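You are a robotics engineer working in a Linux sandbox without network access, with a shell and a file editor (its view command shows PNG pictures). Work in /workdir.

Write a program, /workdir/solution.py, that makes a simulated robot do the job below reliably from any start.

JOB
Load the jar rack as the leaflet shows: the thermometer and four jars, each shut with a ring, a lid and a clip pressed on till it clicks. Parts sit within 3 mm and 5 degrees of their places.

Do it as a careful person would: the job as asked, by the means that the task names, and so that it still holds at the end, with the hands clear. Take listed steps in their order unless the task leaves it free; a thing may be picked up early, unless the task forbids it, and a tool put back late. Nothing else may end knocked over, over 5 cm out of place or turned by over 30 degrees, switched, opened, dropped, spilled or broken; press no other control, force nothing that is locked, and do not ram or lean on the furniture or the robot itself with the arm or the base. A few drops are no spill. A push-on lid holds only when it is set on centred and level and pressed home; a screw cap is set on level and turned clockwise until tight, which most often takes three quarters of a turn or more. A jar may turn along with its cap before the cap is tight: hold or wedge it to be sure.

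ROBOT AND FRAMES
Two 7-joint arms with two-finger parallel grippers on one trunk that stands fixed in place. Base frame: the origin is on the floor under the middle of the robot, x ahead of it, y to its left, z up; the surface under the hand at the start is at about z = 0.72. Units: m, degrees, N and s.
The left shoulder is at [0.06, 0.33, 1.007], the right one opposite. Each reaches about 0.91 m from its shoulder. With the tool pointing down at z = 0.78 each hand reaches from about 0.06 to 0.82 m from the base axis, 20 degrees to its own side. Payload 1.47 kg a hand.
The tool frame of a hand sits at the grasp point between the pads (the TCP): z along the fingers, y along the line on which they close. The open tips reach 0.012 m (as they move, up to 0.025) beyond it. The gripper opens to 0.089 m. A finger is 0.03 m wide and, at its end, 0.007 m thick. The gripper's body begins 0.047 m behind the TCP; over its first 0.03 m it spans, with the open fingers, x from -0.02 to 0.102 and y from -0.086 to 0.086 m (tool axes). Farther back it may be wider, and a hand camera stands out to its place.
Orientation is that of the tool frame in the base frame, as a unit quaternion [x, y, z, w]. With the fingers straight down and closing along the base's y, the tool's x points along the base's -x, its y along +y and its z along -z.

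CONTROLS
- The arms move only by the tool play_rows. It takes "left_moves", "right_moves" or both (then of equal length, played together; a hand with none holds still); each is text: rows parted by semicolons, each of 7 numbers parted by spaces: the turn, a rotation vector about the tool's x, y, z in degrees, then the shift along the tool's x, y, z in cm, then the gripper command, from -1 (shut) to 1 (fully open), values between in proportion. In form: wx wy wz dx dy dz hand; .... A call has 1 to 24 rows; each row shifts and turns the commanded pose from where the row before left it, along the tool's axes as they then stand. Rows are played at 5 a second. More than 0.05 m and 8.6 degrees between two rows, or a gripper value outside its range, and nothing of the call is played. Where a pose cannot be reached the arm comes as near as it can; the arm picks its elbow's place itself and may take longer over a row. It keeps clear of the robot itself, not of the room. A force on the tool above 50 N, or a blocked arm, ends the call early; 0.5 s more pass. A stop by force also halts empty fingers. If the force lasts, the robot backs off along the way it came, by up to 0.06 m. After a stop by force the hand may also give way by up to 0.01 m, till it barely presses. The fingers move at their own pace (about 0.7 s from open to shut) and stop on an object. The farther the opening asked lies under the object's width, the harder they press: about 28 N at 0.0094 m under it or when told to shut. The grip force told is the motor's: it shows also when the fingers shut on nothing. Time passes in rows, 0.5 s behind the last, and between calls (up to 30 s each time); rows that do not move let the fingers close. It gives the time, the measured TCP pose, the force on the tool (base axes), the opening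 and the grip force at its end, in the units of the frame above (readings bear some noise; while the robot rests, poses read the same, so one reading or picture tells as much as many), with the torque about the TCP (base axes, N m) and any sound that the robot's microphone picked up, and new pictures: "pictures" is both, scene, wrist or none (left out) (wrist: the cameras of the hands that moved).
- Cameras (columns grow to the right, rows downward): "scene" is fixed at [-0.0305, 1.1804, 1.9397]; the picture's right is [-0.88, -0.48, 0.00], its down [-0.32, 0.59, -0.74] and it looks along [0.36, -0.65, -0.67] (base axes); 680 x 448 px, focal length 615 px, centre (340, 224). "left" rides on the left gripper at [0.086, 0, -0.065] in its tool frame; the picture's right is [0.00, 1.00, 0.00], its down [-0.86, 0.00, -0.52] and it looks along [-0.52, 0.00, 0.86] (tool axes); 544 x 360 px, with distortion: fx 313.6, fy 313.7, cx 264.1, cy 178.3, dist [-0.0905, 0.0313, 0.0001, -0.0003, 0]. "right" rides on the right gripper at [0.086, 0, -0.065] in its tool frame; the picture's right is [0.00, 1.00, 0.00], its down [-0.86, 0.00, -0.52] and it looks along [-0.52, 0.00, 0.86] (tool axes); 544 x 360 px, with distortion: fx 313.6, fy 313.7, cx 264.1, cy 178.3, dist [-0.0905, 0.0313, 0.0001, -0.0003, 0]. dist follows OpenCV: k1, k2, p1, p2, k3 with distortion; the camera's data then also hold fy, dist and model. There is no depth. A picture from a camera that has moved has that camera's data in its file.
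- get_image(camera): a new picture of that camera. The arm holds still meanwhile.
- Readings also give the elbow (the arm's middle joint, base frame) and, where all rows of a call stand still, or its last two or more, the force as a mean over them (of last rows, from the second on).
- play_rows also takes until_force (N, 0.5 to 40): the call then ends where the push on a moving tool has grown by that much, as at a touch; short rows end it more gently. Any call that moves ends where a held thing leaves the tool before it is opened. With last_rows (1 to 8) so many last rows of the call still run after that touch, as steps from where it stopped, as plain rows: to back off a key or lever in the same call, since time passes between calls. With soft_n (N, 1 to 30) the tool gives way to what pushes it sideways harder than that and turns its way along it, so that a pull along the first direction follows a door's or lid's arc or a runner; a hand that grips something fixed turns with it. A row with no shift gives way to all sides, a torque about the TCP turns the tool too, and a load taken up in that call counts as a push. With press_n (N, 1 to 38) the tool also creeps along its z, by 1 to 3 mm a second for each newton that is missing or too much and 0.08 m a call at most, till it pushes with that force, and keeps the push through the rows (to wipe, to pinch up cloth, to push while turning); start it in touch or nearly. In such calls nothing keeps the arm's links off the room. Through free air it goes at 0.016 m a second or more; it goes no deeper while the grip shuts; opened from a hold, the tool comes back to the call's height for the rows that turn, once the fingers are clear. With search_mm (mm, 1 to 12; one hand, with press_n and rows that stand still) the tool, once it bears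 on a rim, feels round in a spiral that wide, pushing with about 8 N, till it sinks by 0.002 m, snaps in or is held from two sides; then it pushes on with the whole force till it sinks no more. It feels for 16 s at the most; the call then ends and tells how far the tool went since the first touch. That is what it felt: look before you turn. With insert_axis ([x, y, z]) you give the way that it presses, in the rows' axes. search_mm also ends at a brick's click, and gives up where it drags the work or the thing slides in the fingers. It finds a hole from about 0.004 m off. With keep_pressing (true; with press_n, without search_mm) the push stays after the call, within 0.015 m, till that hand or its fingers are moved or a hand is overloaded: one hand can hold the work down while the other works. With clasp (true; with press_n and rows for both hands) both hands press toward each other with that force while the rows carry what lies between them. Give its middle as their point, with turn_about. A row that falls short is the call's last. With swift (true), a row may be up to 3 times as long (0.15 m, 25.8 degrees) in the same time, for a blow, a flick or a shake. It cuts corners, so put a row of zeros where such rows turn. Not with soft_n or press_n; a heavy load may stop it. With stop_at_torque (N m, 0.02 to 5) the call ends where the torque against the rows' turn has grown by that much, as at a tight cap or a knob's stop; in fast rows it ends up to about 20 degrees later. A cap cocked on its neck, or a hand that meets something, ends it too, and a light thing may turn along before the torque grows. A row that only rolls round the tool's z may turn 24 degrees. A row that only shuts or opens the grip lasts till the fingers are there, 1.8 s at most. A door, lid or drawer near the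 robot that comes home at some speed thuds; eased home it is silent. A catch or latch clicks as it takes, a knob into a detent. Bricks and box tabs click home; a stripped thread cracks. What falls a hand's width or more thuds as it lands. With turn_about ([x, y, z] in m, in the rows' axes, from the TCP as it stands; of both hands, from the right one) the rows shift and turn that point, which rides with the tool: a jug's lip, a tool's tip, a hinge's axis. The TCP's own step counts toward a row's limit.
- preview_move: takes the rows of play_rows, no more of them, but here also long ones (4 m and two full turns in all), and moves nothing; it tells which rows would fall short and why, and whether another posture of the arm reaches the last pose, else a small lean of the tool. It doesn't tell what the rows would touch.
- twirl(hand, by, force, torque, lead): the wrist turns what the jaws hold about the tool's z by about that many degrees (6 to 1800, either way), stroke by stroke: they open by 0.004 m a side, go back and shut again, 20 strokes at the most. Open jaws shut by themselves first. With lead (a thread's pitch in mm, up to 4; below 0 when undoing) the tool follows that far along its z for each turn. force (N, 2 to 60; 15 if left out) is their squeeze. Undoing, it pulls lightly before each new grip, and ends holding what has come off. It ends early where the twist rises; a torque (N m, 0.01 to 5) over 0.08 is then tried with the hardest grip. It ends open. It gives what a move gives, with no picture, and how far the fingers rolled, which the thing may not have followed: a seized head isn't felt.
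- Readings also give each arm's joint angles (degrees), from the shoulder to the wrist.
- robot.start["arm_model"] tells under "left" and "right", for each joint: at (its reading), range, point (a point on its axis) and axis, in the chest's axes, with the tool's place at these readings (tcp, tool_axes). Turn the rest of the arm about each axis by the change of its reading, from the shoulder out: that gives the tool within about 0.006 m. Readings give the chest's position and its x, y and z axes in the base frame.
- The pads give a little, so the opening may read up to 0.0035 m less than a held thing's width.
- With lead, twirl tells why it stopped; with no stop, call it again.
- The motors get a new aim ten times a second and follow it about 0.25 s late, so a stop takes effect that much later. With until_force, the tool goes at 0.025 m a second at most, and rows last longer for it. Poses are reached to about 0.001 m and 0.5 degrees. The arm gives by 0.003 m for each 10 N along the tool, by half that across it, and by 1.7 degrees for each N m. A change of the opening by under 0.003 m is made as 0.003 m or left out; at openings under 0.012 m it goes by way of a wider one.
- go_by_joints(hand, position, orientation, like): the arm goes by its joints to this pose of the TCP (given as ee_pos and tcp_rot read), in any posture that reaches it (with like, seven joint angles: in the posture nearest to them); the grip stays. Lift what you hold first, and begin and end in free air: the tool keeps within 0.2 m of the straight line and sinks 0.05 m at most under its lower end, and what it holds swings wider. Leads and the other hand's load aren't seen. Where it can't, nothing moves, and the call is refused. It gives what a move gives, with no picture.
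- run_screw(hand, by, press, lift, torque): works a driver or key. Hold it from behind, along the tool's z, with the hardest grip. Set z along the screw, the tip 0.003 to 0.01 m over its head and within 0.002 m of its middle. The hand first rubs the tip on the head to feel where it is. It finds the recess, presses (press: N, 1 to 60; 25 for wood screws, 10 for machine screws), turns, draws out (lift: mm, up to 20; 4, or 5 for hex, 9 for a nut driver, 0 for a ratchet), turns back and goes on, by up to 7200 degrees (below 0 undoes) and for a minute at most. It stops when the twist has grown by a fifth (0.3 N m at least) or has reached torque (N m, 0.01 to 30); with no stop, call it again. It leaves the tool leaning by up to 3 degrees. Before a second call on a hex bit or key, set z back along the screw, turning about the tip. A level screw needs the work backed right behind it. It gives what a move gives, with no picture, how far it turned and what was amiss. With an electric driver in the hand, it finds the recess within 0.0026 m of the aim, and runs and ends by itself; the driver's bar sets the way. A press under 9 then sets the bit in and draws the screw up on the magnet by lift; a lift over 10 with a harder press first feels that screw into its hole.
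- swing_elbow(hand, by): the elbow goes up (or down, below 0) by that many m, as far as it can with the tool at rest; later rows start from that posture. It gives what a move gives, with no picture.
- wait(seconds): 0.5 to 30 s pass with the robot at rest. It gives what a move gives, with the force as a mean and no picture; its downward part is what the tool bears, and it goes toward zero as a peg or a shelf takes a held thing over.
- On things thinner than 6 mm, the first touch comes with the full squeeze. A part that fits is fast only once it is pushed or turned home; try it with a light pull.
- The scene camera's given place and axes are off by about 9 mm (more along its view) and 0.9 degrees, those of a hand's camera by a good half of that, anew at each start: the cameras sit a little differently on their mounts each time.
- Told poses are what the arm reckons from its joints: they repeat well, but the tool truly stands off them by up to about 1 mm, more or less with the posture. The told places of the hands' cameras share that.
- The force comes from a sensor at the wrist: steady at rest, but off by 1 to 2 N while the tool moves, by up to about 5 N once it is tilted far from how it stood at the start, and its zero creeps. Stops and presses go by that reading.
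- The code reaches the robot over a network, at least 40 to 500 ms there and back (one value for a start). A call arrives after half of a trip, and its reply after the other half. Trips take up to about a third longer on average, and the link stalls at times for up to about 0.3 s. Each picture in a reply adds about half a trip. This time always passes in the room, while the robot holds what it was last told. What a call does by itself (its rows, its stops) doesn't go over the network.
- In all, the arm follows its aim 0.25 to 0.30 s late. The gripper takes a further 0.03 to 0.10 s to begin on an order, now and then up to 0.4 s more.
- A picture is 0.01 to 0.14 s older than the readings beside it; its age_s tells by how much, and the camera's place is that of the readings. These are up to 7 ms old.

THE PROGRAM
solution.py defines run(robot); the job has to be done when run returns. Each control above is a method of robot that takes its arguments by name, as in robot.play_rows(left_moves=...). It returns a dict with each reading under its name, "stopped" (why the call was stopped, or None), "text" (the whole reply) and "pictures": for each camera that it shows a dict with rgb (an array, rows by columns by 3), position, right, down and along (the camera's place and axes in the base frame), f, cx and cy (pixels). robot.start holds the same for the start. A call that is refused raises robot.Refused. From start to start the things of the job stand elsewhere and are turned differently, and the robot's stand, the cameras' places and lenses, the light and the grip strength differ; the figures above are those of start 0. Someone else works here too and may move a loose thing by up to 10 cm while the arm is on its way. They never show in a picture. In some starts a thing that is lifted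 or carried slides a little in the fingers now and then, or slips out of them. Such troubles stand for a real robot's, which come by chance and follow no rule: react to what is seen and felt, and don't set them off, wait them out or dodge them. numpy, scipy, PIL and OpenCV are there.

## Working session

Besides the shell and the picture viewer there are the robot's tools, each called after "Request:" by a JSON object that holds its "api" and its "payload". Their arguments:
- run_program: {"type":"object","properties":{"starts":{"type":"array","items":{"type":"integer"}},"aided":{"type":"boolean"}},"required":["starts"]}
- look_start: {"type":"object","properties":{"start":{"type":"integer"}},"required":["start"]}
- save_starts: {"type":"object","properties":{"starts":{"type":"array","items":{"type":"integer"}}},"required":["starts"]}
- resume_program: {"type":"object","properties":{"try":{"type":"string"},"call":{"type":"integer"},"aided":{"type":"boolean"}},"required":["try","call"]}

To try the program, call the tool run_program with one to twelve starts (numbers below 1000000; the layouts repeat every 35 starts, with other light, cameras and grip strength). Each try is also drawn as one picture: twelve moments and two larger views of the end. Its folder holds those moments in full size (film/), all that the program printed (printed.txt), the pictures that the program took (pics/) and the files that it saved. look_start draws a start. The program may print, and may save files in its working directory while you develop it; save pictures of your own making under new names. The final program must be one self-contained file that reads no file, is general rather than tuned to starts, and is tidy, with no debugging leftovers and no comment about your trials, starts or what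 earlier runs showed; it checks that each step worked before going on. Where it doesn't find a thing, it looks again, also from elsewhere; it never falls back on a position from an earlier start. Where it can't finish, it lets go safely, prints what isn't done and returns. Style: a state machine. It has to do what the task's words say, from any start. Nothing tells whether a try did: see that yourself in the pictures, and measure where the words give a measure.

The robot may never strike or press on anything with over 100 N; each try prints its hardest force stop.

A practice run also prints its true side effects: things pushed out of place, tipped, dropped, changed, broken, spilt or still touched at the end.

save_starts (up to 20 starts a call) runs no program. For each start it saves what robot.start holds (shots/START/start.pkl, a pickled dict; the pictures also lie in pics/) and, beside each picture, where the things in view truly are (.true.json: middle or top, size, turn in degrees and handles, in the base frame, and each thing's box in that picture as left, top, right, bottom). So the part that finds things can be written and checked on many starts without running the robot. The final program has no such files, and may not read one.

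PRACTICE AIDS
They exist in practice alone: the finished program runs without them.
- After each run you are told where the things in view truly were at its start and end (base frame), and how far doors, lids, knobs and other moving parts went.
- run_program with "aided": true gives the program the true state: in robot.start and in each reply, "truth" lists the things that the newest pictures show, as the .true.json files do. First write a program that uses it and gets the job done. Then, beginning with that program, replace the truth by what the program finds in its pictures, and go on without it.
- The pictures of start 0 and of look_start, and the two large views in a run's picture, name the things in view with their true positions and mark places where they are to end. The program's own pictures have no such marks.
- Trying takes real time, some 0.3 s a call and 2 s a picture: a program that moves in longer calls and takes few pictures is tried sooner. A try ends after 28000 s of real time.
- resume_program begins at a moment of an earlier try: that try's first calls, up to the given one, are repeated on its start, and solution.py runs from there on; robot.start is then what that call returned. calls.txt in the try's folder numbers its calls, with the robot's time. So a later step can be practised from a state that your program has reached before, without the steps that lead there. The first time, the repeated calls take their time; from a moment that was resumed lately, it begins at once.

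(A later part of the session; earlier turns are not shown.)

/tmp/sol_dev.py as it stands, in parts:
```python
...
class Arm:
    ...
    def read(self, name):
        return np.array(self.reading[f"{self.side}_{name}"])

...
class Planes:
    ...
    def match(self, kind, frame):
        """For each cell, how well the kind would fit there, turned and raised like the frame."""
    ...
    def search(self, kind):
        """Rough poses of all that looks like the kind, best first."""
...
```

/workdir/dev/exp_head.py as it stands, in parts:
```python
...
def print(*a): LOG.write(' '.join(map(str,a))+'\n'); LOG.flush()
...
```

```bash
cd /workdir; sed -n 330,620p src/g_job.py; cat dev/wrap.py; cat /tmp/bal.py
```

```text
        self.bench = Bench()
        self.body = Body(robot, self.bench)
        self.move, self.failures, self.combed = None, [], set()
        self.troubles = self.streak = self.moves = self.surveys = 0

    def run(self):
        state = self.survey
        while state:
            try:
                state = state()
            except (Trouble, self.body.robot.Refused) as trouble:
                print(f"Trouble: {trouble}.")
                self.troubles, self.streak = self.troubles + 1, self.streak + 1
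                state = self.recover if self.troubles < self.MOST_TROUBLES + 5 else None
        print(f"Not done: {', '.join(self.bench.undone)}." if self.bench.undone else "The rack is loaded.")

    def survey(self):
        """Looks over the whole table from high up, each time from a little elsewhere."""
        body, bench = self.body, self.bench
        if self.surveys == self.MOST_SURVEYS:
            return self.finish
        aside = 0.03 * (self.surveys % 4) * np.array([-1, (-1) ** self.surveys, 0])
        self.surveys, self.streak = self.surveys + 1, 0
        views, close_ups = {arm: [] for arm in body.arms}, {}
        for arm, lens in body.lenses.items():
            mirror = np.array([1, arm.outward, 1])
            for eye, target, heading in SURVEY_SPOTS:
                body.travel(arm, tool_for_view(eye * mirror + aside, target * mirror, heading * arm.outward * DEG))
                views[arm].append(body.look(arm))
            if not bench.furniture:
                arm.play(gap=0.03, rest=2)
                close_ups[arm] = [views[arm][-1], body.look(arm)]
                arm.play(gap=FULL_GAP)
                learn_table(lens, views[arm])
                find_mount(lens, close_ups[arm])
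        high, furniture = sum(views.values(), []), {}
        for kind in FURNITURE:
            found = bench.furniture and track(bench.furniture[kind], high, bench.things)
            if not found or found.score < kind.sure:
                found = max(found or Thing(kind, None), find_furniture(kind, high, furniture.values()), key=score_of)
            if found.score < kind.sure * (1 if self.surveys == 1 else 0.7):
                return self.survey
            furniture[kind] = found
        if bench.furniture:
            bench.move_rack(furniture.pop(RACK).frame)
        else:
            furniture[RACK].frame = nearest_turn(furniture[RACK].frame, 90, Y)
        bench.furniture.update(furniture)
        bench.loose, bench.hints, bench.clutter = [], [], TABLE + 0.15
        bench.ends = table_ends(high) + (-0.02, 0.02)
        for arm in reversed(close_ups):
            around_rack = body.look_at(bench.furniture[RACK].place, 0.33, 3, [arm])
            calibrate(body.lenses[arm], close_ups[arm], views[arm] + around_rack,
                      [bench.furniture[kind] for kind in (RACK, JAR_BOARD, LID_BOARD)])
        return partial(self.sort_out, high)

    def sort_out(self, views):
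        """Takes what is plain to see for known, and notes the rest for a closer look."""
        bench = self.bench
        for kind in filter(bench.missing, PARTS):
            planes = Planes(views, (0.62, bench.ends.mean()), (0.33, np.ptp(bench.ends) / 2 - 0.06))
            found = find_parts(kind, planes, bench.things, bench.seats_near(kind))
            for thing in found[:2 * kind.count + 1]:
                plain = kind.spins and tilt_of(thing.frame) < 0.01 and thing.score > 1.3 * kind.sure
                if plain and bench.missing(kind) and apart(thing.place, bench.furniture[RACK].place) > 0.1:
                    bench.loose.append(thing)
                else:
                    bench.hints.append(thing)
        bench.weed()
        bench.clutter = find_clutter(views, bench.things + bench.hints)
        return self.choose

    def choose(self):
        """Picks the next part, its grip and where it goes; or else, where to look."""
        bench, kind = self.bench, self.bench.due
        bench.weed()
        if kind is None or self.troubles >= self.MOST_TROUBLES or self.moves >= self.MOST_MOVES:
            return self.finish
        if self.streak >= 4:
            return self.survey
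        if bench.unpressed:
            return partial(self.press_home, bench.unpressed[0])
        hint = next((hint for hint in bench.hints if hint.kind is kind), None)
        if hint:
            return partial(self.inspect, hint)
        things = [thing for thing in bench.loose if thing.kind is kind]
        self.move = things and plan_move(things, bench.open_seats(kind), self.body.arms, bench.ground, self.failures)
        if self.move:
            self.moves += 1
            return self.grasp
        if things and bench.hints:
            return partial(self.inspect, bench.hints[0])
        return self.comb if bench.missing(kind) and (kind, self.surveys) not in self.combed else self.survey

    def comb(self):
        """Lays out a search from close by, starting at the board that the missing kind came on."""
        bench, kind = self.bench, self.bench.due
        self.combed.add((kind, self.surveys))
        home = bench.furniture[LID_BOARD if kind in (LID, CLIP) else JAR_BOARD].frame
        spots = apply(home, grid((-0.09, 0.09), (-0.13, 0.08), [0]))
        spots = np.r_[spots, grid((0.4, 0.6, 0.8), around(0.5, 0.25), [0])[:15 * (self.surveys > 1)]]
        for spot in sorted(spots, key=lambda spot: -apart(spot, apply(home, -0.1 * Y[None])[0])):
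            bench.suspect(kind, spot)
        return self.choose

    def inspect(self, hint):
        """Takes a close look at a place where a part may be."""
        bench, kind = self.bench, hint.kind
        views = self.body.look_at(hint.place, 0.2 if hint.score else 0.27)
        bench.hints.remove(hint)
        reach = 0.03 if hint.score else 0.15
        likely = bench.seats_near(kind, hint.place, reach) + [hint.frame] * bool(hint.score)
        found = views and find_parts(kind, Planes(views, hint.place, (reach, reach)), bench.things, likely)
        if not hint.score:
            bench.hints[:0] = found[:bench.missing(kind) + 1]
        elif found:
            thing = refit(kind, found[0].frame, views, bench.things, tips=[0] if kind.spins else TIPS)
            if thing.score > kind.sure * (1 if kind.spins or self.combed else 1.3):
                bench.adopt(thing, views)
        return self.choose

    def grasp(self):
        """Looks at the part from just above, goes down round it and lifts it."""
        body, bench, move = self.body, self.bench, self.move
        arm, kind, width = move.arm, move.thing.kind, move.hold.width / 1000
        view = body.regard(arm, move.source @ move.grip, move.thing)
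        bench.loose.remove(move.thing)
        bench.suspect(kind, move.thing.place)
        seen = track(Thing(kind, move.source), [view], bench.things)
        if seen.score < 0.7 * kind.sure or apart(seen.place, move.thing.place) > 0.006:
            self.failures.append(move.source @ move.grip)
            raise Trouble(f"the {kind.name} is not where it was")
        move.source = spun_like(seen, move.source)
        tool = move.source @ move.grip
        self.failures.append(tool)
        body.open_round(arm, tool, width)
        tight = bench.ground().room_to_grip(tool[None], width, SLACKS[-1])[0] < 0.002
        touched, left = body.lower(arm, tool, view, beyond=0.005 * tight)
        if left > 0.003:
            raise Trouble(f"the fingers met something on their way down to the {kind.name}")
        if touched or tight:
            body.play(arm, backed_off(arm.aim, tip_depth(width) - tip_depth(arm.gap) + 0.0007 if touched else -left))
        body.grip(arm, kind, width)
        body.load = Thing(kind, np.linalg.inv(move.grip))
        body.rise(arm)
        self.failures.pop()
        return self.hand_over if move.target is None else self.carry

    def hand_over(self):
        """Turns a lid the right way up: the other hand takes it from its far side, and then sets it down."""
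        body, move = self.body, self.move
        giver, taker = sorted(body.arms, key=lambda arm: arm is not move.arm)
        offer, grip = plan_hand_over(body.load, giver, taker, self.bench.ground())
        body.travel(giver, offer)
        body.parked.clear()
        lid = offer @ body.load.frame
        body.reach(taker, lid @ shifted(grip, HOVER * Z))
        view = body.look(taker)
        seen = narrow(LID, lid[None], [view], 0.006, looseness(LID) * (1, 1, 1, 0.2, 0.2, 0.2))
        if seen.score < 0.7 * LID.sure:
            raise Trouble("the lid is not to be seen in the other hand")
        tool = shifted(lid @ grip, seen.place - place_of(lid) + place_of(taker.aim - view.tool))
        body.play(taker, tool @ pose(np.eye(3), -0.04 * Z), rest=1)
        body.play(taker, tool, step=0.005, until_force=TOUCH)
        body.grip(taker, LID, move.hold.width / 1000)
        body.load, move.arm = Thing(LID, np.linalg.inv(grip)), taker
        giver.play(gap=FULL_GAP, rest=2)
        body.play(giver, giver.aim @ pose(np.eye(3), -0.1 * Z), step=0.02)
        return self.recover

    def carry(self, tries=2):
        """Brings the part over its place, and measures both there till the way down is known."""
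        body, move = self.body, self.move
        arm, kind = move.arm, move.thing.kind
        tool = tool_for_load(body.load, shifted(move.target, kind.drop * Z), move.target @ move.grip)
        for _ in range(4):
            view = body.regard(arm, tool, self.bench.bearer(move.seat))
            load = body.load = measure_load(body.load, view)
            if arm.read("finger_gap") < move.hold.width / 1000 - 0.007 or kind is RING and load.score < 0.5 * kind.sure:
                body.lose_load(arm)
            if move.seat is not None:
                self.measure_seat(move.seat, view)
                seat = nearest_turn(self.bench.seat_frame(kind, move.seat), 180, move.target[:3, 0])
                move.target = spun_like(Thing(kind, seat), move.target)
            former, tool = tool, tool_for_load(load, shifted(move.target, kind.drop * Z), tool)
            if apart(place_of(tool), place_of(former)) < 0.005 and angle_between(tool, former) < 4 * DEG:
                return partial(self.put, tool, view, tries)
        raise Trouble(f"the {kind.name} keeps shifting in the fingers")

    def measure_seat(self, seat, view):
        bench, load = self.bench, self.body.load
        things = bench.things + self.body.carried(view.tool)
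        seen = track(bench.furniture[RACK], [view], things)
        if seen.score > (0.8 if bench.stacks[seat] else 0.45) * RACK.sure:
            bench.move_rack(seen.frame)
        elif not bench.stacks[seat]:
            self.streak += 4
            raise Trouble("the rack is not where it was")
        stack = bench.stacks[seat]
        for thing in stack[-2 if load.kind is LID else -1:]:
            seen = track(thing, [view], things, 0.003)
            if seen.score > 0.6 * thing.kind.sure and apart(seen.place, thing.place) < 0.005:
                thing.frame = seen.frame
            elif thing is stack[-1]:
                self.failures.append(self.move.target @ self.move.grip)
                bench.doubt(stack.pop())
                raise Trouble(f"the {thing.kind.name} is not to be seen on its seat")

    def put(self, tool, view, tries):
        """Sets the part down till it bears, presses a clip home, and lets go."""
        body, move = self.body, self.move
        arm, kind = move.arm, move.thing.kind
        arm.clicks, seats = 0, move.seat is not None
        left = body.lower(arm, tool, view, beyond=0.0 if kind.drop else 0.007)[1]
        if left > kind.leeway and seats and kind is not RING:
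            left = body.coax(arm, left)
        if left > (kind.leeway if seats else 0.011) and not arm.clicks:
            body.rise(arm)
            if tries > 1:
                return partial(self.carry, tries - 1)
            self.failures.append(tool)
            raise Trouble(f"the {kind.name} did not go home")
        if seats and kind is CLIP:
            body.press(arm, PUSH)
            if arm.clicks:
                self.bench.clicked.add(move.seat)
        self.bench.hints.pop(0)
        self.bench.suspect(kind, place_of(move.target))
        body.let_go(arm)
        return self.verify

    def verify(self):
        """Looks whether the part lies as it was set down."""
        bench, move = self.bench, self.move
        kind, release = move.thing.kind, shifted(move.arm.aim, place_of(move.arm.aim - hovering(move.arm.aim)))
        view = self.body.regard(move.arm, release, Thing(kind, move.target))
        thing = lies_at(kind, move.target, [view], bench.things, 0.01 if move.seat is None else 0.004)
        bench.hints.pop(0)
        if not thing and move.seat not in bench.clicked:
            bench.doubt(Thing(kind, move.target))
            raise Trouble(f"the {kind.name} does not lie as it should")
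        (bench.loose if move.seat is None else bench.stacks[move.seat]).append(thing or Thing(kind, move.target))
        self.streak = 0
        return self.choose

    def press_home(self, seat):
        """Pushes with the shut finger tips on a clip that takes more force than a grip can pass on."""
        body, bench = self.body, self.bench
        clip = bench.stacks[seat][-1]
        arm, tool = plan_press(clip, body.arms, bench.ground(clip))
        view = body.regard(arm, tool, clip)
        seen = track(clip, [view], bench.things)
        if seen.score < 0.7 * CLIP.sure or apart(seen.place, clip.place) > 0.005:
            bench.doubt(bench.stacks[seat].pop())
            raise Trouble("the clip no longer stands on its lid")
        arm.clicks = 0
        arm.play(gap=0, rest=2)
        if body.lower(arm, shifted(tool, seen.place - clip.place), view, beyond=0.006)[0]:
            body.press(arm, PUSH)
        body.rise(arm)
        arm.play(gap=FULL_GAP)
        if not arm.clicks:
            bench.loose.append(bench.stacks[seat].pop())
            raise Trouble("the clip did not click")
        bench.clicked.add(seat)
        return self.choose

    def recover(self):
        """Sets down what the hand holds, at the worst right where it is, and gets clear."""
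        body, move = self.body, self.move
        if body.load:
            tool = plan_set_down(body.load, move, self.bench.ground(), self.failures) if self.streak < 9 else None
            if tool is None:
                body.play(move.arm, shifted(move.arm.aim, (TABLE - move.arm.aim[2, 3]) * Z), until_force=TOUCH)
            else:
                self.failures.append(tool)
                body.lower(move.arm, tool, body.regard(move.arm, tool), beyond=0.012)
                self.failures.pop()
            self.bench.suspect(body.load.kind, place_of(move.arm.aim))
        for arm in body.arms:
            if arm.gap < FULL_GAP:
                body.let_go(arm)
        return self.choose if self.bench.furniture else self.survey

    def finish(self):
        for arm in self.body.arms:
            self.body.park(arm)


def run(robot):
    Job(robot).run()


# ======== dev wrapper (not part of the final program)
import pickle, time as _time, traceback
_MT = 9
_LOG = open('log.txt', 'w'); _S = dict(n=0, t=0.0, truth=[], job=None, depth=0, cpu=_time.process_time())
_NAMES = {'jar rack': 'rack', 'cherry jar': 'jar', 'rubber sealing ring': 'ring', 'glass jar lid': 'lid', 'preserving thermometer': 'thermometer', 'spring clip': 'clip'}
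np.set_printoptions(precision=1, suppress=True, linewidth=200)
def _log(*a): _LOG.write(' '.join(map(str, a)) + '\n'); _LOG.flush()
def _desc(t):
    if t is None: return 'None'
    s = '%s %.2f (%.1f %.1f %.1f) t%.1f' % (t.kind.name[:5], t.score, *(1000 * t.place), tilt_of(t.frame) / DEG)
    if not t.kind.spins: s += ' y%.1f' % (np.arctan2(t.frame[1, 0], t.frame[0, 0]) / DEG)
    tr = [x for x in _S['truth'] if _NAMES.get(x['name']) == t.kind.name and apart(x['centre'], t.place) < .02 and abs(x['centre'][2] - t.place[2]) < .04]
    if tr: s += ' ERR %s t%s y%s' % (1000 * (t.place - tr[0]['centre']), tr[0]['tilt'], tr[0]['yaw'])
    return s
def _wrapfit(name):
    f = globals()[name]
    def g(*a, **k):
        _S['depth'] += name in ('refit', 'find_parts', 'find_furniture')
        try: r = f(*a, **k)
        finally: _S['depth'] -= name in ('refit', 'find_parts', 'find_furniture')
        if _S['depth'] == 0 and r is not None:
            for t in (r[:6] if isinstance(r, list) else [r]):
                _log('    ', name, _desc(t)); _S.setdefault('fits', []).append((_S.get('pic'), name, t.kind.name, t.frame.copy(), t.score))
        return r
    globals()[name] = g
for _n in ('narrow', 'refit', 'find_parts', 'find_furniture'): _wrapfit(_n)
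class _Spy:
    def __init__(s, r): s.r = r; s.start = r.start; s.Refused = r.Refused
    def __getattr__(s, name):
        def g(**k):
            _S['n'] += 1
            try: r = getattr(s.r, name)(**k)
            except s.r.Refused as e: _log('  REFUSED', name, e); raise
            _S['t'] = r.get('t', _S['t'])
            if r.get('truth'): _S['truth'] = r['truth']
            if name == 'get_image':
                p = dict(r['pictures'][k['camera']]); _S['pic'] = _S['n']; cv2.imwrite('v%04d.jpg' % _S['n'], p.pop('rgb')[..., ::-1], [1, 95])
                j = _S['job']; arm = [a for a in j.body.arms if a.side == k['camera']][0]; l = j.body.lenses[arm]
                _S.setdefault('pics', {})[_S['n']] = dict(pic=p, side=arm.side, gap=float(arm.read('finger_gap')), mount=l.mount.copy(), table=l.table, truth=r.get('truth'), aim=arm.aim.copy(), things=[(t.kind.name, t.frame.copy()) for t in j.bench.things], load=j.body.load and (j.body.load.kind.name, j.body.load.frame))
                _log('  #%d look %s' % (_S['n'], arm.side), np.round(arm.joints / DEG).astype(int))
            else:
                side = k.get('hand') or ('left' if 'left_moves' in k else 'right')
                notes = [l for l in r['text'].split('\n') if any(w in l for w in ('heard', 'short', 'left the', 'slid', 'slip'))]
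                mv = k.get(side + '_moves', '')
                if name != 'play_rows' or r['stopped'] or notes or 'until_force' in k or _S.get('loud') or float(r[side + '_grip_force']) > .25 and mv.count(';') < 3:
                    _log('  #%d %s %s' % (_S['n'], name, k.get('by', '')), 1000 * np.array(r[side + '_ee_pos']), 'F', np.array(r[side + '_ft_force']), 'gap %.1f/%.2f %.2fN' % (1000 * r[side + '_finger_gap'], (float(mv.split()[-1]) + 1) * 44.45 if mv else 0, r[side + '_grip_force']), (r['stopped'] or '')[:60], *[n[:90] for n in notes])
            return r
        return g
def _wrapstate(name):
    f = getattr(Job, name)
    def g(self, *a):
        _S['job'] = self
        _log('%s #%d t=%.0f cpu=%.0f' % (name.upper(), _S['n'], _S['t'], _time.process_time() - _S['cpu']))
        try: r = f(self, *a)
        except Trouble as e: _log('  TROUBLE', e); raise
        finally: pickle.dump(dict(pics=_S.get('pics'), fits=_S.get('fits')), open('dev.pkl', 'wb'))
        m = self.move
        if name == 'choose' and m and r == self.grasp and m.target is None: _log('  MOVE', _desc(m.thing), m.arm.side, 'HANDOVER')
        elif name == 'choose' and m and r == self.grasp:
            tl = lambda f: round(np.arccos(np.clip(-(f @ m.grip)[2, 2], -1, 1)) / DEG * np.sign((f @ m.grip)[2, 0] + 1e-6))
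            _log('  MOVE', _desc(m.thing), m.arm.side, 'hold', HOLDS[m.thing.kind].index(m.hold), '%d>%d' % (tl(m.source), tl(m.target)), 'seat', m.seat, 1000 * place_of(m.target), 't%.0f' % (tilt_of(m.target) / DEG), 'held', 1000 * place_of(np.linalg.inv(m.grip)))
        return r
    g.__name__ = name; setattr(Job, name, g)
for _n in _STATES: _wrapstate(_n)
_ml = measure_load
def measure_load(load, view):
    r = _ml(load, view)
    if r: _log('    load', 1000 * r.place, 'change', 1000 * (r.place - load.place), rotvec(r.frame[:3, :3] @ load.frame[:3, :3].T) / DEG)
    return r
_lower = Body.lower
def _lo(self, *a, **k):
    r = _lower(self, *a, **k); _log('    left', np.round(1000 * r[1], 1), 'touch' * r[0]); return r
Body.lower = _lo
def run(robot):
    Job.MOST_TROUBLES = _MT
    try: Job(_Spy(robot)).run()
    except Exception: _log(traceback.format_exc()); print(traceback.format_exc()[-600:])
    _log('END t=%.0f' % _S['t'])
from scipy.linalg import eigh
def parts(t,V,others):
    seen=[sightings(t.kind.shape,t.frame,v,2,others) for v in V]
    t2=settle(t.kind,t.frame,V,FLAT*looseness(t.kind)*.01,others)
    pts,off,clear,slope=map(np.concatenate,zip(*seen))
    if len(pts)<5: return 0,0,0
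    w=clear*np.exp(-(off/(0.7+0.0003*np.linalg.norm(slope,axis=1)))**2)
    n=unit(slope); mu=w.mean(); e=0.03*len(w)
    lam=eigh((n.T*w)@n+e*mu*np.eye(3),n.T@n+e*np.eye(3),eigvals_only=True)[0]
    return mu,lam/mu,likeness(t.kind,t.frame[None],V,others)[0]
out=[]
for d in sorted(glob.glob('runs/02[15]_*')+glob.glob('runs/03*')):
    try: r=Run(d[5:])
    except Exception: continue
    ns=sorted(r.pics)
    for m,name,k,f,sc in r.fits:
        if name=='refit' and k=='clip':
            i=ns.index(m); V=showing([r.view(ns[i-1]),r.view(m)],place_of(f))
            if not V: continue
            others=[t for t in r.things(m)]
            mu,b,l=parts(Thing(CLIP,f),V,others)
            out.append((sc,b,mu,l,d[5:],m,np.round(1000*place_of(f)),round(tilt_of(f)/DEG)))
out.sort(key=lambda o:o[0])
for o in out:
    if o[0]<.53 or o[1]<.72: print('%.2f bal %.2f mu %.2f like %.2f'%o[:4],*o[4:])
print(np.percentile([o[1] for o in out if o[0]>.52],[0,5,25,50,100]).round(2).tolist())
r=Run('031_start69'); things=[t for t in r.things(366) if t.kind is not CLIP]
for ns in ([362,368],[370,372],[431]): print(parts(Thing(CLIP,pickle.load(open('/tmp/updown.pkl','rb'))),[r.view(n) for n in ns],things))
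```

```bash
cd /workdir; cat dev/ed.py; cat dev/par.sh; cat dev/t2.py; cat dev/r; ls runs | tail -40
```

```text
def sub(p,a,b):
    p='/workdir/'+p; s=open(p).read(); assert s.count(a)==1,(s.count(a),a); open(p,'w').write(s.replace(a,b))
#!/bin/bash
# par.sh script args : runs on both halves of the data sets
python "$@" 35 36 42 47 55 60 59 65 > /tmp/a1.txt 2>&1 & sleep 1.5; python "$@" 43 46 52 53 57 66 39 > /tmp/a2.txt 2>&1; wait; cat /tmp/a1.txt /tmp/a2.txt
from pv import *
kinds=[k for k in PARTS if k.name[0] in sys.argv[1]]
for s in map(int,sys.argv[3:]):
    V,F,T=calibrated(s); H=[v for v in V if v.tag==sys.argv[2]]; things=list(F); res={}
    for k in kinds:
        t0=time.time(); P=Planes(H,(.66,F[0].place[1]),(.3,.55)); found=find_parts(k,P,things); things+=found[:k.count]; res[k.name]=[(f.frame,f.score) for f in found]
        print(s,k.name[:5],'%.0fs'%(time.time()-t0),report(found[:k.count+2],T,k),flush=True)
    pickle.dump(res,open(f'/tmp/parts_{s}_{sys.argv[1]}{sys.argv[2]}.pkl','wb'))
#!/bin/bash
# run a scratch script (stdin) with the dev helpers
cd /workdir; rm -f out/a.png; (echo "import sys; sys.path.insert(0,'/workdir/dev'); from dv import *"; cat) > /tmp/scratch_$$.py; python /tmp/scratch_$$.py "$@"; rm /tmp/scratch_$$.py
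018_start43
019_start35
019_start36
019_start42
019_start43
020_start35
020_start36
020_start42
020_start43
021_start35
021_start36
021_start42
021_start43
021_start47
021_start59
022_start35
023_start35
024_start35
025_start36
025_start43
025_start46
025_start47
025_start59
025_start60
027_start59
028_start59
029_start59
030_start59
031_start42
031_start46
031_start52
031_start65
031_start66
031_start69
031_start72
031_start73
031_start75
031_start76
031_start79
031_start80
```

```bash
cd /workdir; for s in 72 76 79 66; do echo == $s; grep -n "TROUBLE" runs/031_start$s/log.txt; done; cat dev/lg
```

```text
== 72
439:  TROUBLE the clip does not lie as it should
== 76
48:  TROUBLE the jar slipped out of the fingers
254:  TROUBLE the lid slipped out of the fingers
553:  TROUBLE the clip does not lie as it should
580:  TROUBLE the clip did not click
== 79
509:  TROUBLE the clip did not click
556:  TROUBLE the clip is not where it was
== 66
73:  TROUBLE the jar does not lie as it should
555:  TROUBLE the clip does not lie as it should
#!/bin/bash
# lg run [from [to]] : compact log between call numbers
python3 - "$@" <<'P'
import sys,re,glob
f=glob.glob('/workdir/runs/%s*/log.txt'%sys.argv[1])[0]; a=int(sys.argv[2]) if len(sys.argv)>2 else 0; b=int(sys.argv[3]) if len(sys.argv)>3 else 1e9
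drop=re.compile(sys.argv[4]) if len(sys.argv)>4 else None
n=0
for l in open(f):
    m=re.match(r'\s*(?:[A-Z_]+ )?#(\d+)',l)
    if m: n=int(m.group(1))
    if a<=n<=b and not (drop and drop.search(l)) and not l.startswith('CHOOSE'):
        l=re.sub(r' cpu=\d+| t=\d+','',l); l=re.sub(r'stopped in row \d+ \(\w+ hand\): ','!',l); l=l.replace('play_rows ','').replace('the force on the tool changed','touch').replace('narrow ','')
        print(re.sub(r' +',' ',l).replace('[ ','[').replace(' ]',']').rstrip()[:170])
P
```

```bash
cd /workdir; f(){ sed -n "$2,$3p" runs/031_start$1/log.txt | grep -v ^CHOOSE | sed -E 's/ cpu=[0-9]+| t=[0-9]+//g; s/stopped in row [0-9]+ \(\w+ hand\): /!/; s/play_rows //; s/the force on the tool changed/touch/; s/narrow //; s/ +/ /g' | cut -c1-150; }; echo == 72; f 72 412 450; echo == 76; f 76 520 600
```

```text
== 72
 #319 [684.1 -0.4 860.5] F [-2.2 -1.5 9.4] gap 0.0/0.00 22.60N 
 #320 [684.1 -0.3 860.5] F [-3.5 -1.6 13.9] gap 0.0/0.00 21.80N 
 #321 [684. -0.4 860.3] F [-3.6 -1.5 18.2] gap 0.0/0.00 21.30N 
 #322 [683.9 -0.4 860.2] F [-4. -1.3 22.4] gap 0.0/0.00 22.40N 
 #323 [683.8 -0.4 860.1] F [-4.8 -2.1 26. ] gap 0.0/0.00 21.60N 
 #324 [683.3 -0.4 859.3] F [-4.2 -2.2 29. ] gap 0.0/0.00 21.70N heard: snap
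 MOVE clip 0.67 (575.1 -298.2 735.0) t90.0 y-38.4 right hold 1 -30>60 seat None [470. -1.5 741. ] t0 held [ 6.6 0. 22.2]
GRASP #327
 #330 look right [ 13 14 -15 130 60 31 76]
 clip 0.57 (574.2 -298.8 735.0) t90.0 y141.4
 #333 [ 571.6 -302.2 759. ] F [-0.9 -0.6 0.9] gap 80.0/80.30 0.10N 
 left 0.4 
 #334 [ 571.6 -302.4 759.2] F [-0.3 -0.8 1.2] gap 60.0/50.80 22.90N 
CARRY #335
 #337 look right [ 74 49 -18 87 -37 83 136]
 clip 0.54 (470.8 -2.9 807.2) t0.1 y-150.6
 clip 0.53 (470.8 -2.6 807.5) t0.6 y-150.4
 load [ 6.8 0. 23.1] change [0.2 0. 0.9] [ 0.3 -0. 0.1]
PUT #337
 #338 [458.5 19.9 815.1] F [-0.3 -0.9 -1.1] gap 60.0/50.80 22.20N 
 #339 [458.9 19.9 746.9] F [ 0.2 -0.8 -0.3] gap 60.0/50.80 23.00N !the force on the tool change
 left -0.0 touch
VERIFY #342
 #344 look right [ 74 49 -18 87 -37 83 135]
 clip 0.43 (470.4 -1.8 741.0) t0.0 y-150.3
 clip 0.49 (471.7 -2.4 735.8) t1.8 y-149.6
 TROUBLE the clip does not lie as it should
RECOVER #344
INSPECT #344
 #346 look right [ 48 18 -11 115 4 48 125]
 #348 look right [ 52 40 -3 81 -19 78 76]
 find_parts clip 0.53 (470.5 -1.8 741.0) t0.0 y-150.1
 refit clip 0.53 (470.5 -1.8 741.0) t0.0 y-150.1
INSPECT #348
 #350 look right [41 33 -2 83 -9 75 66]
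 #352 look right [ 35 5 -8 128 15 43 107]
== 76
 #411 [669.1 114.9 857.1] F [-2.9 1.1 10.8] gap 0.0/0.00 22.20N 
 #412 [668.8 114.8 857. ] F [-3. 1.4 14.6] gap 0.0/0.00 21.50N 
 #413 [668.7 114.7 856.9] F [-3.2 1.7 19.9] gap 0.0/0.00 21.30N 
 #414 [668.7 114.7 856.8] F [-4.4 2. 24.8] gap 0.0/0.00 22.10N 
 #415 [668.3 114.7 856.1] F [-4.9 2.9 28.8] gap 0.0/0.00 21.70N heard: snap
 MOVE clip 0.71 (771.2 -362.9 726.0) t90.0 y-137.7 right hold 1 30>-60 seat 1 [590.7 19.4 811. ] t0 held [-10.6 -0. 19.2]
GRASP #418
 #421 look right [ 21 48 -25 85 -10 32 62]
 clip 0.61 (771.6 -363.0 726.0) t90.0 y42.0
 #424 [ 771.3 -362.9 748.9] F [-0.2 0.1 -0.8] gap 80.1/80.30 0.00N 
 left 0.9 
 #425 [ 771.3 -362.8 748.9] F [-0.2 -0.2 -0.7] gap 60.3/50.80 22.60N 
CARRY #426
 #429 look right [ 25 20 17 121 -116 37 -45]
 clip 0.64 (588.3 19.9 879.9) t0.6 y-83.2
 clip 0.64 (588.3 19.9 879.9) t0.8 y-82.9
 load [-8.7 -0.1 21.5] change [ 1.9 -0.1 2.2] [-0.3 -0.4 -0.5]
 rack 0.13 (631.0 73.3 720.0) t0.0 y98.3 ERR [ 2. 5.3 -31. ] t0 y-84.0
 lid 0.45 (591.4 20.0 809.7) t0.0 ERR [ 0.4 -0. -0.3] t0 y170.0
PUT #429
 #430 [569.2 18.1 884. ] F [-0.5 -0.1 -0.7] gap 60.1/50.80 22.60N 
 #431 [570.2 18.5 814.8] F [-0.4 0.1 -1. ] gap 60.1/50.80 23.10N !the force on the tool change
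 left -0.5 touch
 #432 [570.3 18.3 814.3] F [-0.6 -1. 4.8] gap 60.1/50.80 22.40N 
 #433 [570.6 18.9 813.1] F [-0.7 -0.6 9.9] gap 60.1/50.80 23.10N 
 #434 [570.6 18.7 811.3] F [-2.5 -1.7 12.6] gap 60.1/50.80 22.80N 
 #435 [570.9 18.8 811.1] F [-3.2 -2.2 18. ] gap 60.1/50.80 22.80N 
 #436 [570.8 18.8 807. ] F [-1.3 -0.8 16.7] gap 60.3/50.80 23.30N 
VERIFY #440
 #442 look right [ 25 21 16 120 -115 36 -46]
 clip 0.38 (589.5 20.6 811.0) t0.0 y-96.5
 clip 0.57 (592.7 20.9 807.8) t7.3 y-86.3
 TROUBLE the clip does not lie as it should
RECOVER #442
INSPECT #442
 #444 look right [ 30 36 14 78 -23 66 14]
 #446 look right [ 26 22 6 102 -2 43 70]
 find_parts clip 0.56 (592.3 21.1 808.3) t0.6 y96.0
 refit clip 0.57 (592.2 21.1 808.4) t1.0 y96.1
 clip 0.48 (592.9 21.0 811.0) t0.0 y96.1
 clip 0.56 (592.2 21.1 808.3) t0.7 y96.0
PRESS_HOME #446
 #448 look right [ 17 38 24 74 -15 71 -34]
 clip 0.46 (592.5 22.4 811.0) t0.0 y95.3
 #449 [591.5 20.6 924.9] F [-0.3 0. -0.6] gap 0.0/0.00 19.30N 
 #450 [593.1 21.8 925. ] F [-0.4 0. -0.5] gap 0.0/0.00 18.60N 
 #451 [593.4 21.7 855.2] F [-0.6 -0.2 0.3] gap 0.0/0.00 18.30N !the force on the tool change
 left -2.3 touch
 #452 [593.4 21.8 855.1] F [-0.8 -0.6 4.7] gap 0.0/0.00 21.90N 
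 #453 [593.7 22.2 855.1] F [-2.4 -1.9 10.4] gap 0.0/0.00 21.90N 
 #454 [594.1 22.4 854.9] F [-3.6 -2.9 15.4] gap 0.0/0.00 22.00N 
 #455 [594. 22.2 854.8] F [-3.9 -2.2 19. ] gap 0.0/0.00 22.10N 
 #456 [593.8 22.1 854.8] F [-3.2 -1.8 23.1] gap 0.0/0.00 22.00N 
 #457 [593.9 22.2 854.8] F [-5.5 -3.8 28.9] gap 0.0/0.00 21.90N 
 #458 [593.7 22.1 854.8] F [-4.1 -3.1 32.4] gap 0.0/0.00 22.00N 
 #459 [593.3 21.8 855. ] F [-3.3 -1.7 37. ] gap 0.0/0.00 21.90N 
 #460 [593.5 22. 854.9] F [-5.6 -3.6 42.7] gap 0.0/0.00 22.10N 
 TROUBLE the clip did not click
RECOVER #463
SURVEY #463
 #466 look left [-14 -45 18 151 25 27 -12]
 #468 look left [-26 10 32 93 -6 53 8]
 #470 look left [ -9 3 41 106 -29 41 32]
 #473 look right [ -2 -43 -2 151 20 28 -17]
 #475 look right [-4 8 -1 93 12 54 -6]
 #477 look right [ 10 -4 14 116 -11 30 17]
 rack 0.45 (628.6 67.9 720.0) t0.0 y95.8 ERR [ -0.4 -0.1 -31. ] t0 y-84.0
 jar b 0.61 (622.4 329.6 720.0) t0.0 y-0.1
 lid b 0.74 (621.6 -209.9 720.0) t0.0 y0.0
 leafl 0.74 (788.2 77.2 720.0) t0.0 y1.5
SORT_OUT #477
 find_parts clip 0.44 (592.8 21.1 808.7) t0.7 y95.2
 find_parts therm 0.39 (692.5 239.7 798.0) t0.0 ERR [ 0.5 -0.3 0. ] t0 y-90.0
INSPECT #477
 #479 look right [14 27 17 95 1 48 36]
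 #481 look right [ 34 27 13 96 -41 54 29]
```

```bash
cd /workdir; f(){ sed -n "$2,$3p" runs/031_start$1/log.txt | grep -v ^CHOOSE | sed -E 's/ cpu=[0-9]+| t=[0-9]+//g; s/stopped in row [0-9]+ \(\w+ hand\): /!/; s/play_rows //; s/the force on the tool changed/touch/; s/narrow //; s/ +/ /g' | cut -c1-150; }; echo == 76; f 76 601 690 | grep -v "look right\|look left"; echo == 79; f 79 465 560 | grep -v "look right\|look left"
```

```text
== 76
 find_parts clip 0.47 (591.7 21.9 808.1) t0.7 y95.4
 refit clip 0.47 (591.7 21.9 808.1) t0.7 y95.5
 clip 0.49 (592.4 22.1 811.0) t0.0 y95.9
 clip 0.62 (591.7 21.9 808.1) t0.7 y95.4
PRESS_HOME #481
 clip 0.48 (592.0 22.3 811.0) t0.0 y95.4
 #484 [591.4 21.3 927.9] F [-0.7 -0.1 -0.5] gap 0.0/0.00 22.90N 
 #485 [593.4 21.6 928. ] F [-0.7 -0.1 -0.6] gap 0.0/0.00 23.00N 
 #486 [593.5 22.1 855.2] F [-0.6 -0.5 0.1] gap 0.0/0.00 22.10N !the force on the tool change
 left -2.1 touch
 #487 [593.9 22.5 855.1] F [-0.5 -0.6 4.6] gap 0.0/0.00 21.60N 
 #488 [594.1 22.6 855.1] F [-3.2 -1.8 10.4] gap 0.0/0.00 22.00N 
 #489 [594.2 22.7 855.1] F [-4.7 -2.9 15.5] gap 0.0/0.00 22.30N 
 #490 [593.9 22.4 855. ] F [-3.5 -2.4 18.1] gap 0.0/0.00 21.50N 
 #491 [593.8 22.4 855. ] F [-3.6 -2.4 23. ] gap 0.0/0.00 21.80N heard: snap
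 MOVE therm 0.39 (692.5 239.7 798.0) t0.0 ERR [ 0.5 -0.3 0. ] t0 y-90.0 left hold 0 0>0 seat 4 [628.6 67.9 798. ] t0 held [-0. 0. 78.]
GRASP #494
 therm 0.54 (693.0 239.6 798.0) t0.0 ERR [ 1. -0.4 0. ] t0 y-90.0
 #500 [692.4 240. 877.1] F [-0.6 0.9 0.5] gap 38.0/37.80 0.10N 
 left -0.1 
 #501 [692.3 239.9 877. ] F [-0.4 0.7 0.7] gap 17.2/8.30 22.40N 
CARRY #502
 therm 0.59 (629.8 66.9 866.4) t0.9 ERR [ 0.8 -1.1 -1.6] t1 y66.0
 therm 0.59 (629.7 67.1 866.6) t0.8 ERR [ 0.7 -0.9 -1.4] t1 y66.0
 load [-0.4 0.3 78.5] change [-0.4 0.3 0.5] [-0.3 -0. -0. ]
 rack 0.36 (629.7 67.5 720.0) t0.0 y95.8 ERR [ 0.7 -0.5 -31. ] t0 y-84.0
PUT #504
 #505 [629.5 67.2 947.7] F [-0.6 0.3 0. ] gap 17.2/8.30 22.30N 
 #506 [630. 67.7 876.9] F [-0.6 0.2 0.7] gap 17.2/8.30 22.30N !touch
 left -1.2 touch
VERIFY #509
 therm 0.58 (630.1 68.3 798.0) t0.0 ERR [1.1 0.3 0. ] t0 y66.0
 therm 0.59 (630.2 67.9 795.6) t0.8 ERR [ 1.2 -0.1 -2.4] t0 y66.0
FINISH #511
END
== 79
 MOVE clip 0.62 (422.3 83.1 726.0) t90.0 y0.4 left hold 1 60>-30 seat 1 [539.1 21.2 811. ] t0 held [-13.5 0. 16.2]
GRASP #356
 #361 go_by_joints [ 366.3 -99.9 1074.6] F [0.6 1. 0.9] gap 88.7/0.00 0.10N 
 clip 0.57 (422.9 84.6 726.0) t90.0 y0.1
 #366 [423.1 75.9 745.7] F [0.5 1. 1.1] gap 79.9/80.30 0.10N 
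 left -0.5 
 #367 [423.1 75.8 745.8] F [0.5 1.3 1.8] gap 59.9/50.80 22.80N 
CARRY #368
 clip 0.60 (536.8 21.0 875.9) t0.2 y91.8
 clip 0.63 (538.0 20.9 875.0) t6.5 y91.0
 load [-10.5 0.1 18.5] change [3. 0.1 2.3] [-0.6 -0.1 -0.8]
 rack 0.25 (580.5 67.2 720.0) t0.0 y90.8 ERR [ -0.5 0.2 -31. ] t0 y-179.0
 lid 0.45 (540.2 22.3 809.7) t0.0 ERR [ 0.2 0.3 -0.3] t0 y-147.0
PUT #371
 #372 [522.5 22.3 888.3] F [0.9 0.9 0.9] gap 59.9/50.80 22.80N 
 #373 [523.4 21.5 822.7] F [1.1 1. 1.7] gap 59.9/50.80 22.50N !touch
 left -0.6 touch
 #374 [523.4 21.4 822.2] F [-0.2 2.5 7.9] gap 59.9/50.80 22.40N 
 #375 [523.6 21.7 820. ] F [ 0. 2.2 11.2] gap 59.9/50.80 23.30N 
 #376 [523.7 21.5 819.9] F [-2.1 4.5 18.1] gap 59.9/50.80 23.10N 
 #377 [523.6 21.6 817.1] F [ 0.7 1.9 18.7] gap 59.9/50.80 23.00N 
VERIFY #381
 clip 0.43 (538.0 20.6 811.0) t0.0 y90.5
 clip 0.61 (542.0 21.6 808.2) t1.6 y90.2
PRESS_HOME #383
 clip 0.49 (541.5 22.8 811.0) t0.0 y91.2
 #387 [541.1 20.9 925.2] F [0.6 0.8 0.8] gap 0.0/0.00 22.80N 
 #388 [542.1 22.7 925.2] F [0.6 0.9 0.9] gap 0.0/0.00 22.70N 
 #389 [542.6 22.7 855.6] F [0.3 0.9 1.5] gap 0.0/0.00 22.50N !touch
 left -1.6 touch
 #390 [542.7 22.7 855.6] F [-0.4 1.5 6.8] gap 0.0/0.00 21.60N 
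 #391 [543. 22.6 855.6] F [-3.1 3.3 13.2] gap 0.0/0.00 21.50N 
 #392 [542.8 22.7 855.5] F [-2.8 3.6 18.2] gap 0.0/0.00 22.50N 
 #393 [542.8 22.7 855.5] F [-3.2 4.2 22.4] gap 0.0/0.00 22.00N 
 #394 [542.6 22.9 855.5] F [-2.2 2.9 26.7] gap 0.0/0.00 21.60N 
 #395 [542.5 22.9 855.4] F [-2.8 3.5 32.4] gap 0.0/0.00 22.50N 
 #396 [542.6 22.9 855.4] F [-4. 4.6 37.8] gap 0.0/0.00 22.30N 
 #397 [542.5 23. 855.4] F [-4. 3.8 42.7] gap 0.0/0.00 22.30N 
 #398 [542.3 23.1 855.4] F [-3.3 3.5 47.3] gap 0.0/0.00 21.60N 
 TROUBLE the clip did not click
RECOVER #401
 MOVE clip 0.61 (542.0 21.6 811.0) t0.0 y90.5 right hold 0 0>0 seat 3 [538.5 110.5 811. ] t0 held [-0. 0. 35.9]
GRASP #401
 clip 0.61 (539.6 22.7 811.0) t0.0 y-90.0
 #407 [540.3 23.4 847.2] F [-0.2 0.9 1.7] gap 31.7/32.00 0.10N 
 left -0.4 
 #408 [540.4 23.5 847.4] F [-0.3 1. 1.7] gap 12.1/2.50 22.60N 
CARRY #409
 clip 0.44 (536.1 110.5 878.8) t0.7 y-88.8
 clip 0.47 (535.8 112.4 879.1) t13.2 y-89.4
 load [-0. 0. 36.1] change [-0. 0. 0.2] [0.1 0. 0. ]
 rack 0.44 (581.0 66.2 720.0) t0.0 y90.9 ERR [ 0. -0.8 -31. ] t0 y-179.0
 lid 0.51 (538.4 109.4 809.7) t0.0 ERR [ 0.4 0.4 -0.3] t0 y159.0
PUT #411
 #412 [538.5 110.7 916.4] F [-0.3 0.9 1.4] gap 12.1/2.50 22.90N 
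 #413 [538.8 109.8 853.6] F [-0.2 1. 2.4] gap 12.1/2.50 22.10N !touch
 left 5.2 touch
 #414 [539. 110.2 853.4] F [-1.6 -0.4 7.5] gap 12.1/2.50 22.30N 
 #415 [538.9 110.5 853.4] F [-2.6 -1.3 12.2] gap 12.1/2.50 22.70N 
 #416 [539. 110.8 853.3] F [-3.2 -1.4 15.7] gap 12.1/2.50 22.20N 
 #417 [538.7 110.7 852.5] F [-3.7 -1.9 19.3] gap 12.1/2.50 22.40N heard: snap
VERIFY #421
 clip 0.57 (538.6 110.2 811.0) t0.0 y-89.4
 clip 0.60 (538.4 109.1 808.6) t1.1 y-89.5
COMB #423
INSPECT #423
 find_parts clip 0.26 (642.8 -336.8 735.0) t90.0 y-0.4
INSPECT #427
 find_parts clip 0.26 (638.4 -338.8 753.1) t3.7 y-0.0
 refit clip 0.30 (634.4 -338.9 752.1) t2.6 y-0.0
 MOVE clip 0.30 (634.4 -338.9 752.1) t2.6 y-0.0 right hold 0 3>0 seat 1 [540.8 21.3 811. ] t0 held [-0. 0. 35.9]
GRASP #431
 clip 0.25 (626.7 -339.5 752.1) t2.6 y179.9
 TROUBLE the clip is not where it was
RECOVER #433
INSPECT #433
```

```bash
cd /workdir; python - <<'E'
import re,glob
for f in sorted(glob.glob('runs/02[15]_*/log.txt')+glob.glob('runs/03*/log.txt')):
    L=open(f).read().split('\n'); cur=None; out=[]
    state=None
    for l in L:
        m=re.match(r'([A-Z_]+) #(\d+)',l)
        if m: state=m.group(1)
        if l.startswith('  MOVE'):
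            cur=None
            if 'MOVE clip' in l and 'seat None' not in l:
                cur=['h'+re.search(r'hold (\d) (\S+)',l).group(1)+' '+re.search(r'hold (\d) (\S+)',l).group(2)]; out.append(cur)
        elif cur is not None:
            if state in('PUT','PRESS_HOME') and l.strip().startswith('left'): cur.append(('P' if state=='PRESS_HOME' else '')+l.split()[1])
            if 'snap' in l: cur.append('SNAP@'+re.search(r'F \[\s*\S+\s+\S+\s+(\S+?)\s*\]',l).group(1)+' z'+re.search(r'\[\s*\S+\s+\S+\s+(\S+?)\s*\]',l).group(1))
            if 'TROUBLE' in l: cur.append('T:'+l.split('clip')[-1][:14])
    print(f[5:16],' | '.join(' '.join(c) for c in out))
E
```

```text
021_start35 h1 60>-30 1.7 SNAP@12.8 z817. | h0 -20>-20 2.8 SNAP@14.9 z848.2 | h1 60>-30 1.2 SNAP@16.5 z812.4 | h1 60>-30 1.3 -1.4 SNAP@20. z790.8
021_start36 h0 -1>0 1.3 SNAP@18.9 z847.8 | h1 60>-30 0.3 T: keeps shiftin | h1 60>-30 T: slipped out o | h1 60>-30 1.0 SNAP@16.3 z819.8 | h1 60>-30 0.8 SNAP@18.1 z814.7 | h1 30>-60 1.2 SNAP@12.6 z805.3
021_start42 h1 40>40 2.5 SNAP@20.3 z822.7 | h1 30>30 2.8 SNAP@16.9 z819.3 | h1 23>-50 1.2 SNAP@19.8 z817.4 | h1 50>-40 1.2 SNAP@18. z814.
021_start43 
021_start47 
021_start59 h1 60>-30 1.2 SNAP@14.9 z811.5 | h1 50>-40 1.5 0.4 SNAP@17.2 z806.5
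025_start36 h0 -9>-10 T: slipped out o | h1 50>-40 1.1 SNAP@20. z820.1 | h1 -30>60 3.9 T: does not lie  P1.2 SNAP@24.4 z855.4 | h1 60>-30 1.5 SNAP@22.6 z818.8 | h1 60>-30 1.5 P1.7 SNAP@14. z855.7
025_start43 h1 60>-30 1.7 SNAP@16.5 z820.3 | h0 0>0 -0.3 P1.2 SNAP@21.2 z855.6 | h1 50>-40 T: slipped out o | h1 60>-30 0.8 SNAP@12.7 z816.9 | h1 60>-30 T: slipped out o | h1 60>-30 1.8 P1.0 SNAP@19.5 z855.7
025_start46 
025_start47 h0 -10>-10 2.5 SNAP@13.6 z849.1 | h1 30>-60 T:  TROUBLE the  | h1 -30>60 1.8 P2.7 SNAP@19.8 z856.5 | h1 58>-50 1.5 SNAP@17. z817.1 | h1 60>-30 2.9 P2.6 SNAP@22.3 z856.7
025_start59 
025_start60 h1 60>-30 0.9 T:  TROUBLE a mo | h0 0>0 1.1 SNAP@27.5 z844.2 | h1 48>-60 T:  TROUBLE the  | h1 60>-30 T: slipped out o | h1 -40>50 1.0 P1.7 SNAP@25.8 z855.9 | h1 60>-30 -1.0 T: no longer sta | h0 0>0 1.8 SNAP@20.1 z846.4 | h1 60>-30 2.0 P1.5 SNAP@19.3 z856.
030_start59 h1 60>-30 0.3 P1.3 SNAP@27.2 z859.8 | h1 50>-40 -0.5 SNAP@20.4 z818.7 | h1 50>-40 -0.7 SNAP@15.4 z813.2 | h1 50>-40 -0.9 P0.2 SNAP@27.8 z856.
031_start42 h1 32>-40 -0.3 SNAP@18.5 z822.2 | h1 30>30 1.0 SNAP@14.9 z815.3 | h1 -20>-20 -0.2 SNAP@21.1 z826.5 | h1 50>-40 -1.0 SNAP@19. z813.2
031_start46 h1 50>-40 -0.5 SNAP@19.7 z819.3 | h1 30>-60 -1.4 SNAP@19. z810.1 | h1 30>-60 -1.6 SNAP@17.2 z800. | h1 60>-30 -0.6 SNAP@18.8 z815.
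031_start52 h1 20>20 0.9 SNAP@17.6 z820. | h0 40>40 -2.4 SNAP@19.9 z850. | h1 60>-30 0.3 SNAP@13.4 z817.4 | h1 50>-40 -0.5 SNAP@16.7 z820.1
031_start65 
031_start66 h1 30>-60 -1.4 SNAP@19. z809. | h1 60>-30 -1.6 SNAP@19.6 z810.2 | h1 30>-60 -2.3 T: does not lie  P-0.0 SNAP@26.9 z855.6 | h1 60>-30 -0.6 P-0.2 SNAP@27.1 z855.3
031_start69 h0 10>10 0.9 SNAP@23.8 z848.5 | h1 50>-40 -1.0 SNAP@20.7 z824.3 | h1 60>-30 1.0 P-0.6 SNAP@25.1 z855.6 | h1 34>30 T: | h1 -30>-30 T: is not where  | h1 27>30 29.6 28.3 T: did not go ho | h0 13>0 T: is not where 
031_start72 h1 60>-30 -0.2 P1.0 SNAP@29. z859.3 | h0 -10>-10 -2.4 SNAP@21.5 z845.9 | h1 65>-40 -1.3 P-0.3 SNAP@23.5 z855.7 | h1 41>-60 -0.8 SNAP@11.9 z810.1
031_start73 h1 29>30 -0.3 P0.7 SNAP@23.6 z859.3 | h1 60>-30 -0.5 SNAP@12.5 z816.2 | h1 -30>60 0.6 P-0.5 SNAP@25.8 z855.8 | h1 60>-30 0.6 SNAP@18.1 z812.4
031_start75 h1 -39>40 0.9 SNAP@16.4 z819. | h1 60>-30 -0.3 SNAP@17.1 z815.4 | h1 30>-60 -1.8 SNAP@19.2 z809.1 | h1 50>-40 -0.5 SNAP@17.1 z820.1
031_start76 h1 10>10 -0.1 P0.5 SNAP@26.1 z858.1 | h1 48>-60 -0.3 SNAP@17.5 z811.3 | h1 60>-30 0.2 P0.1 SNAP@28.8 z856.1 | h1 30>-60 -0.5 T: does not lie  P-2.3 T: did not click P-2.1 SNAP@23. z855.
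031_start79 h1 50>-40 -1.7 SNAP@17.4 z818.6 | h1 60>-30 -1.8 SNAP@17.2 z814.3 | h1 60>-30 -0.6 P-1.6 T: did not click | h0 0>0 5.2 SNAP@19.3 z852.5 | h0 3>0 T: is not where  | h1 60>-30 0.7 P0.1 SNAP@26.9 z856.3
031_start80 
```

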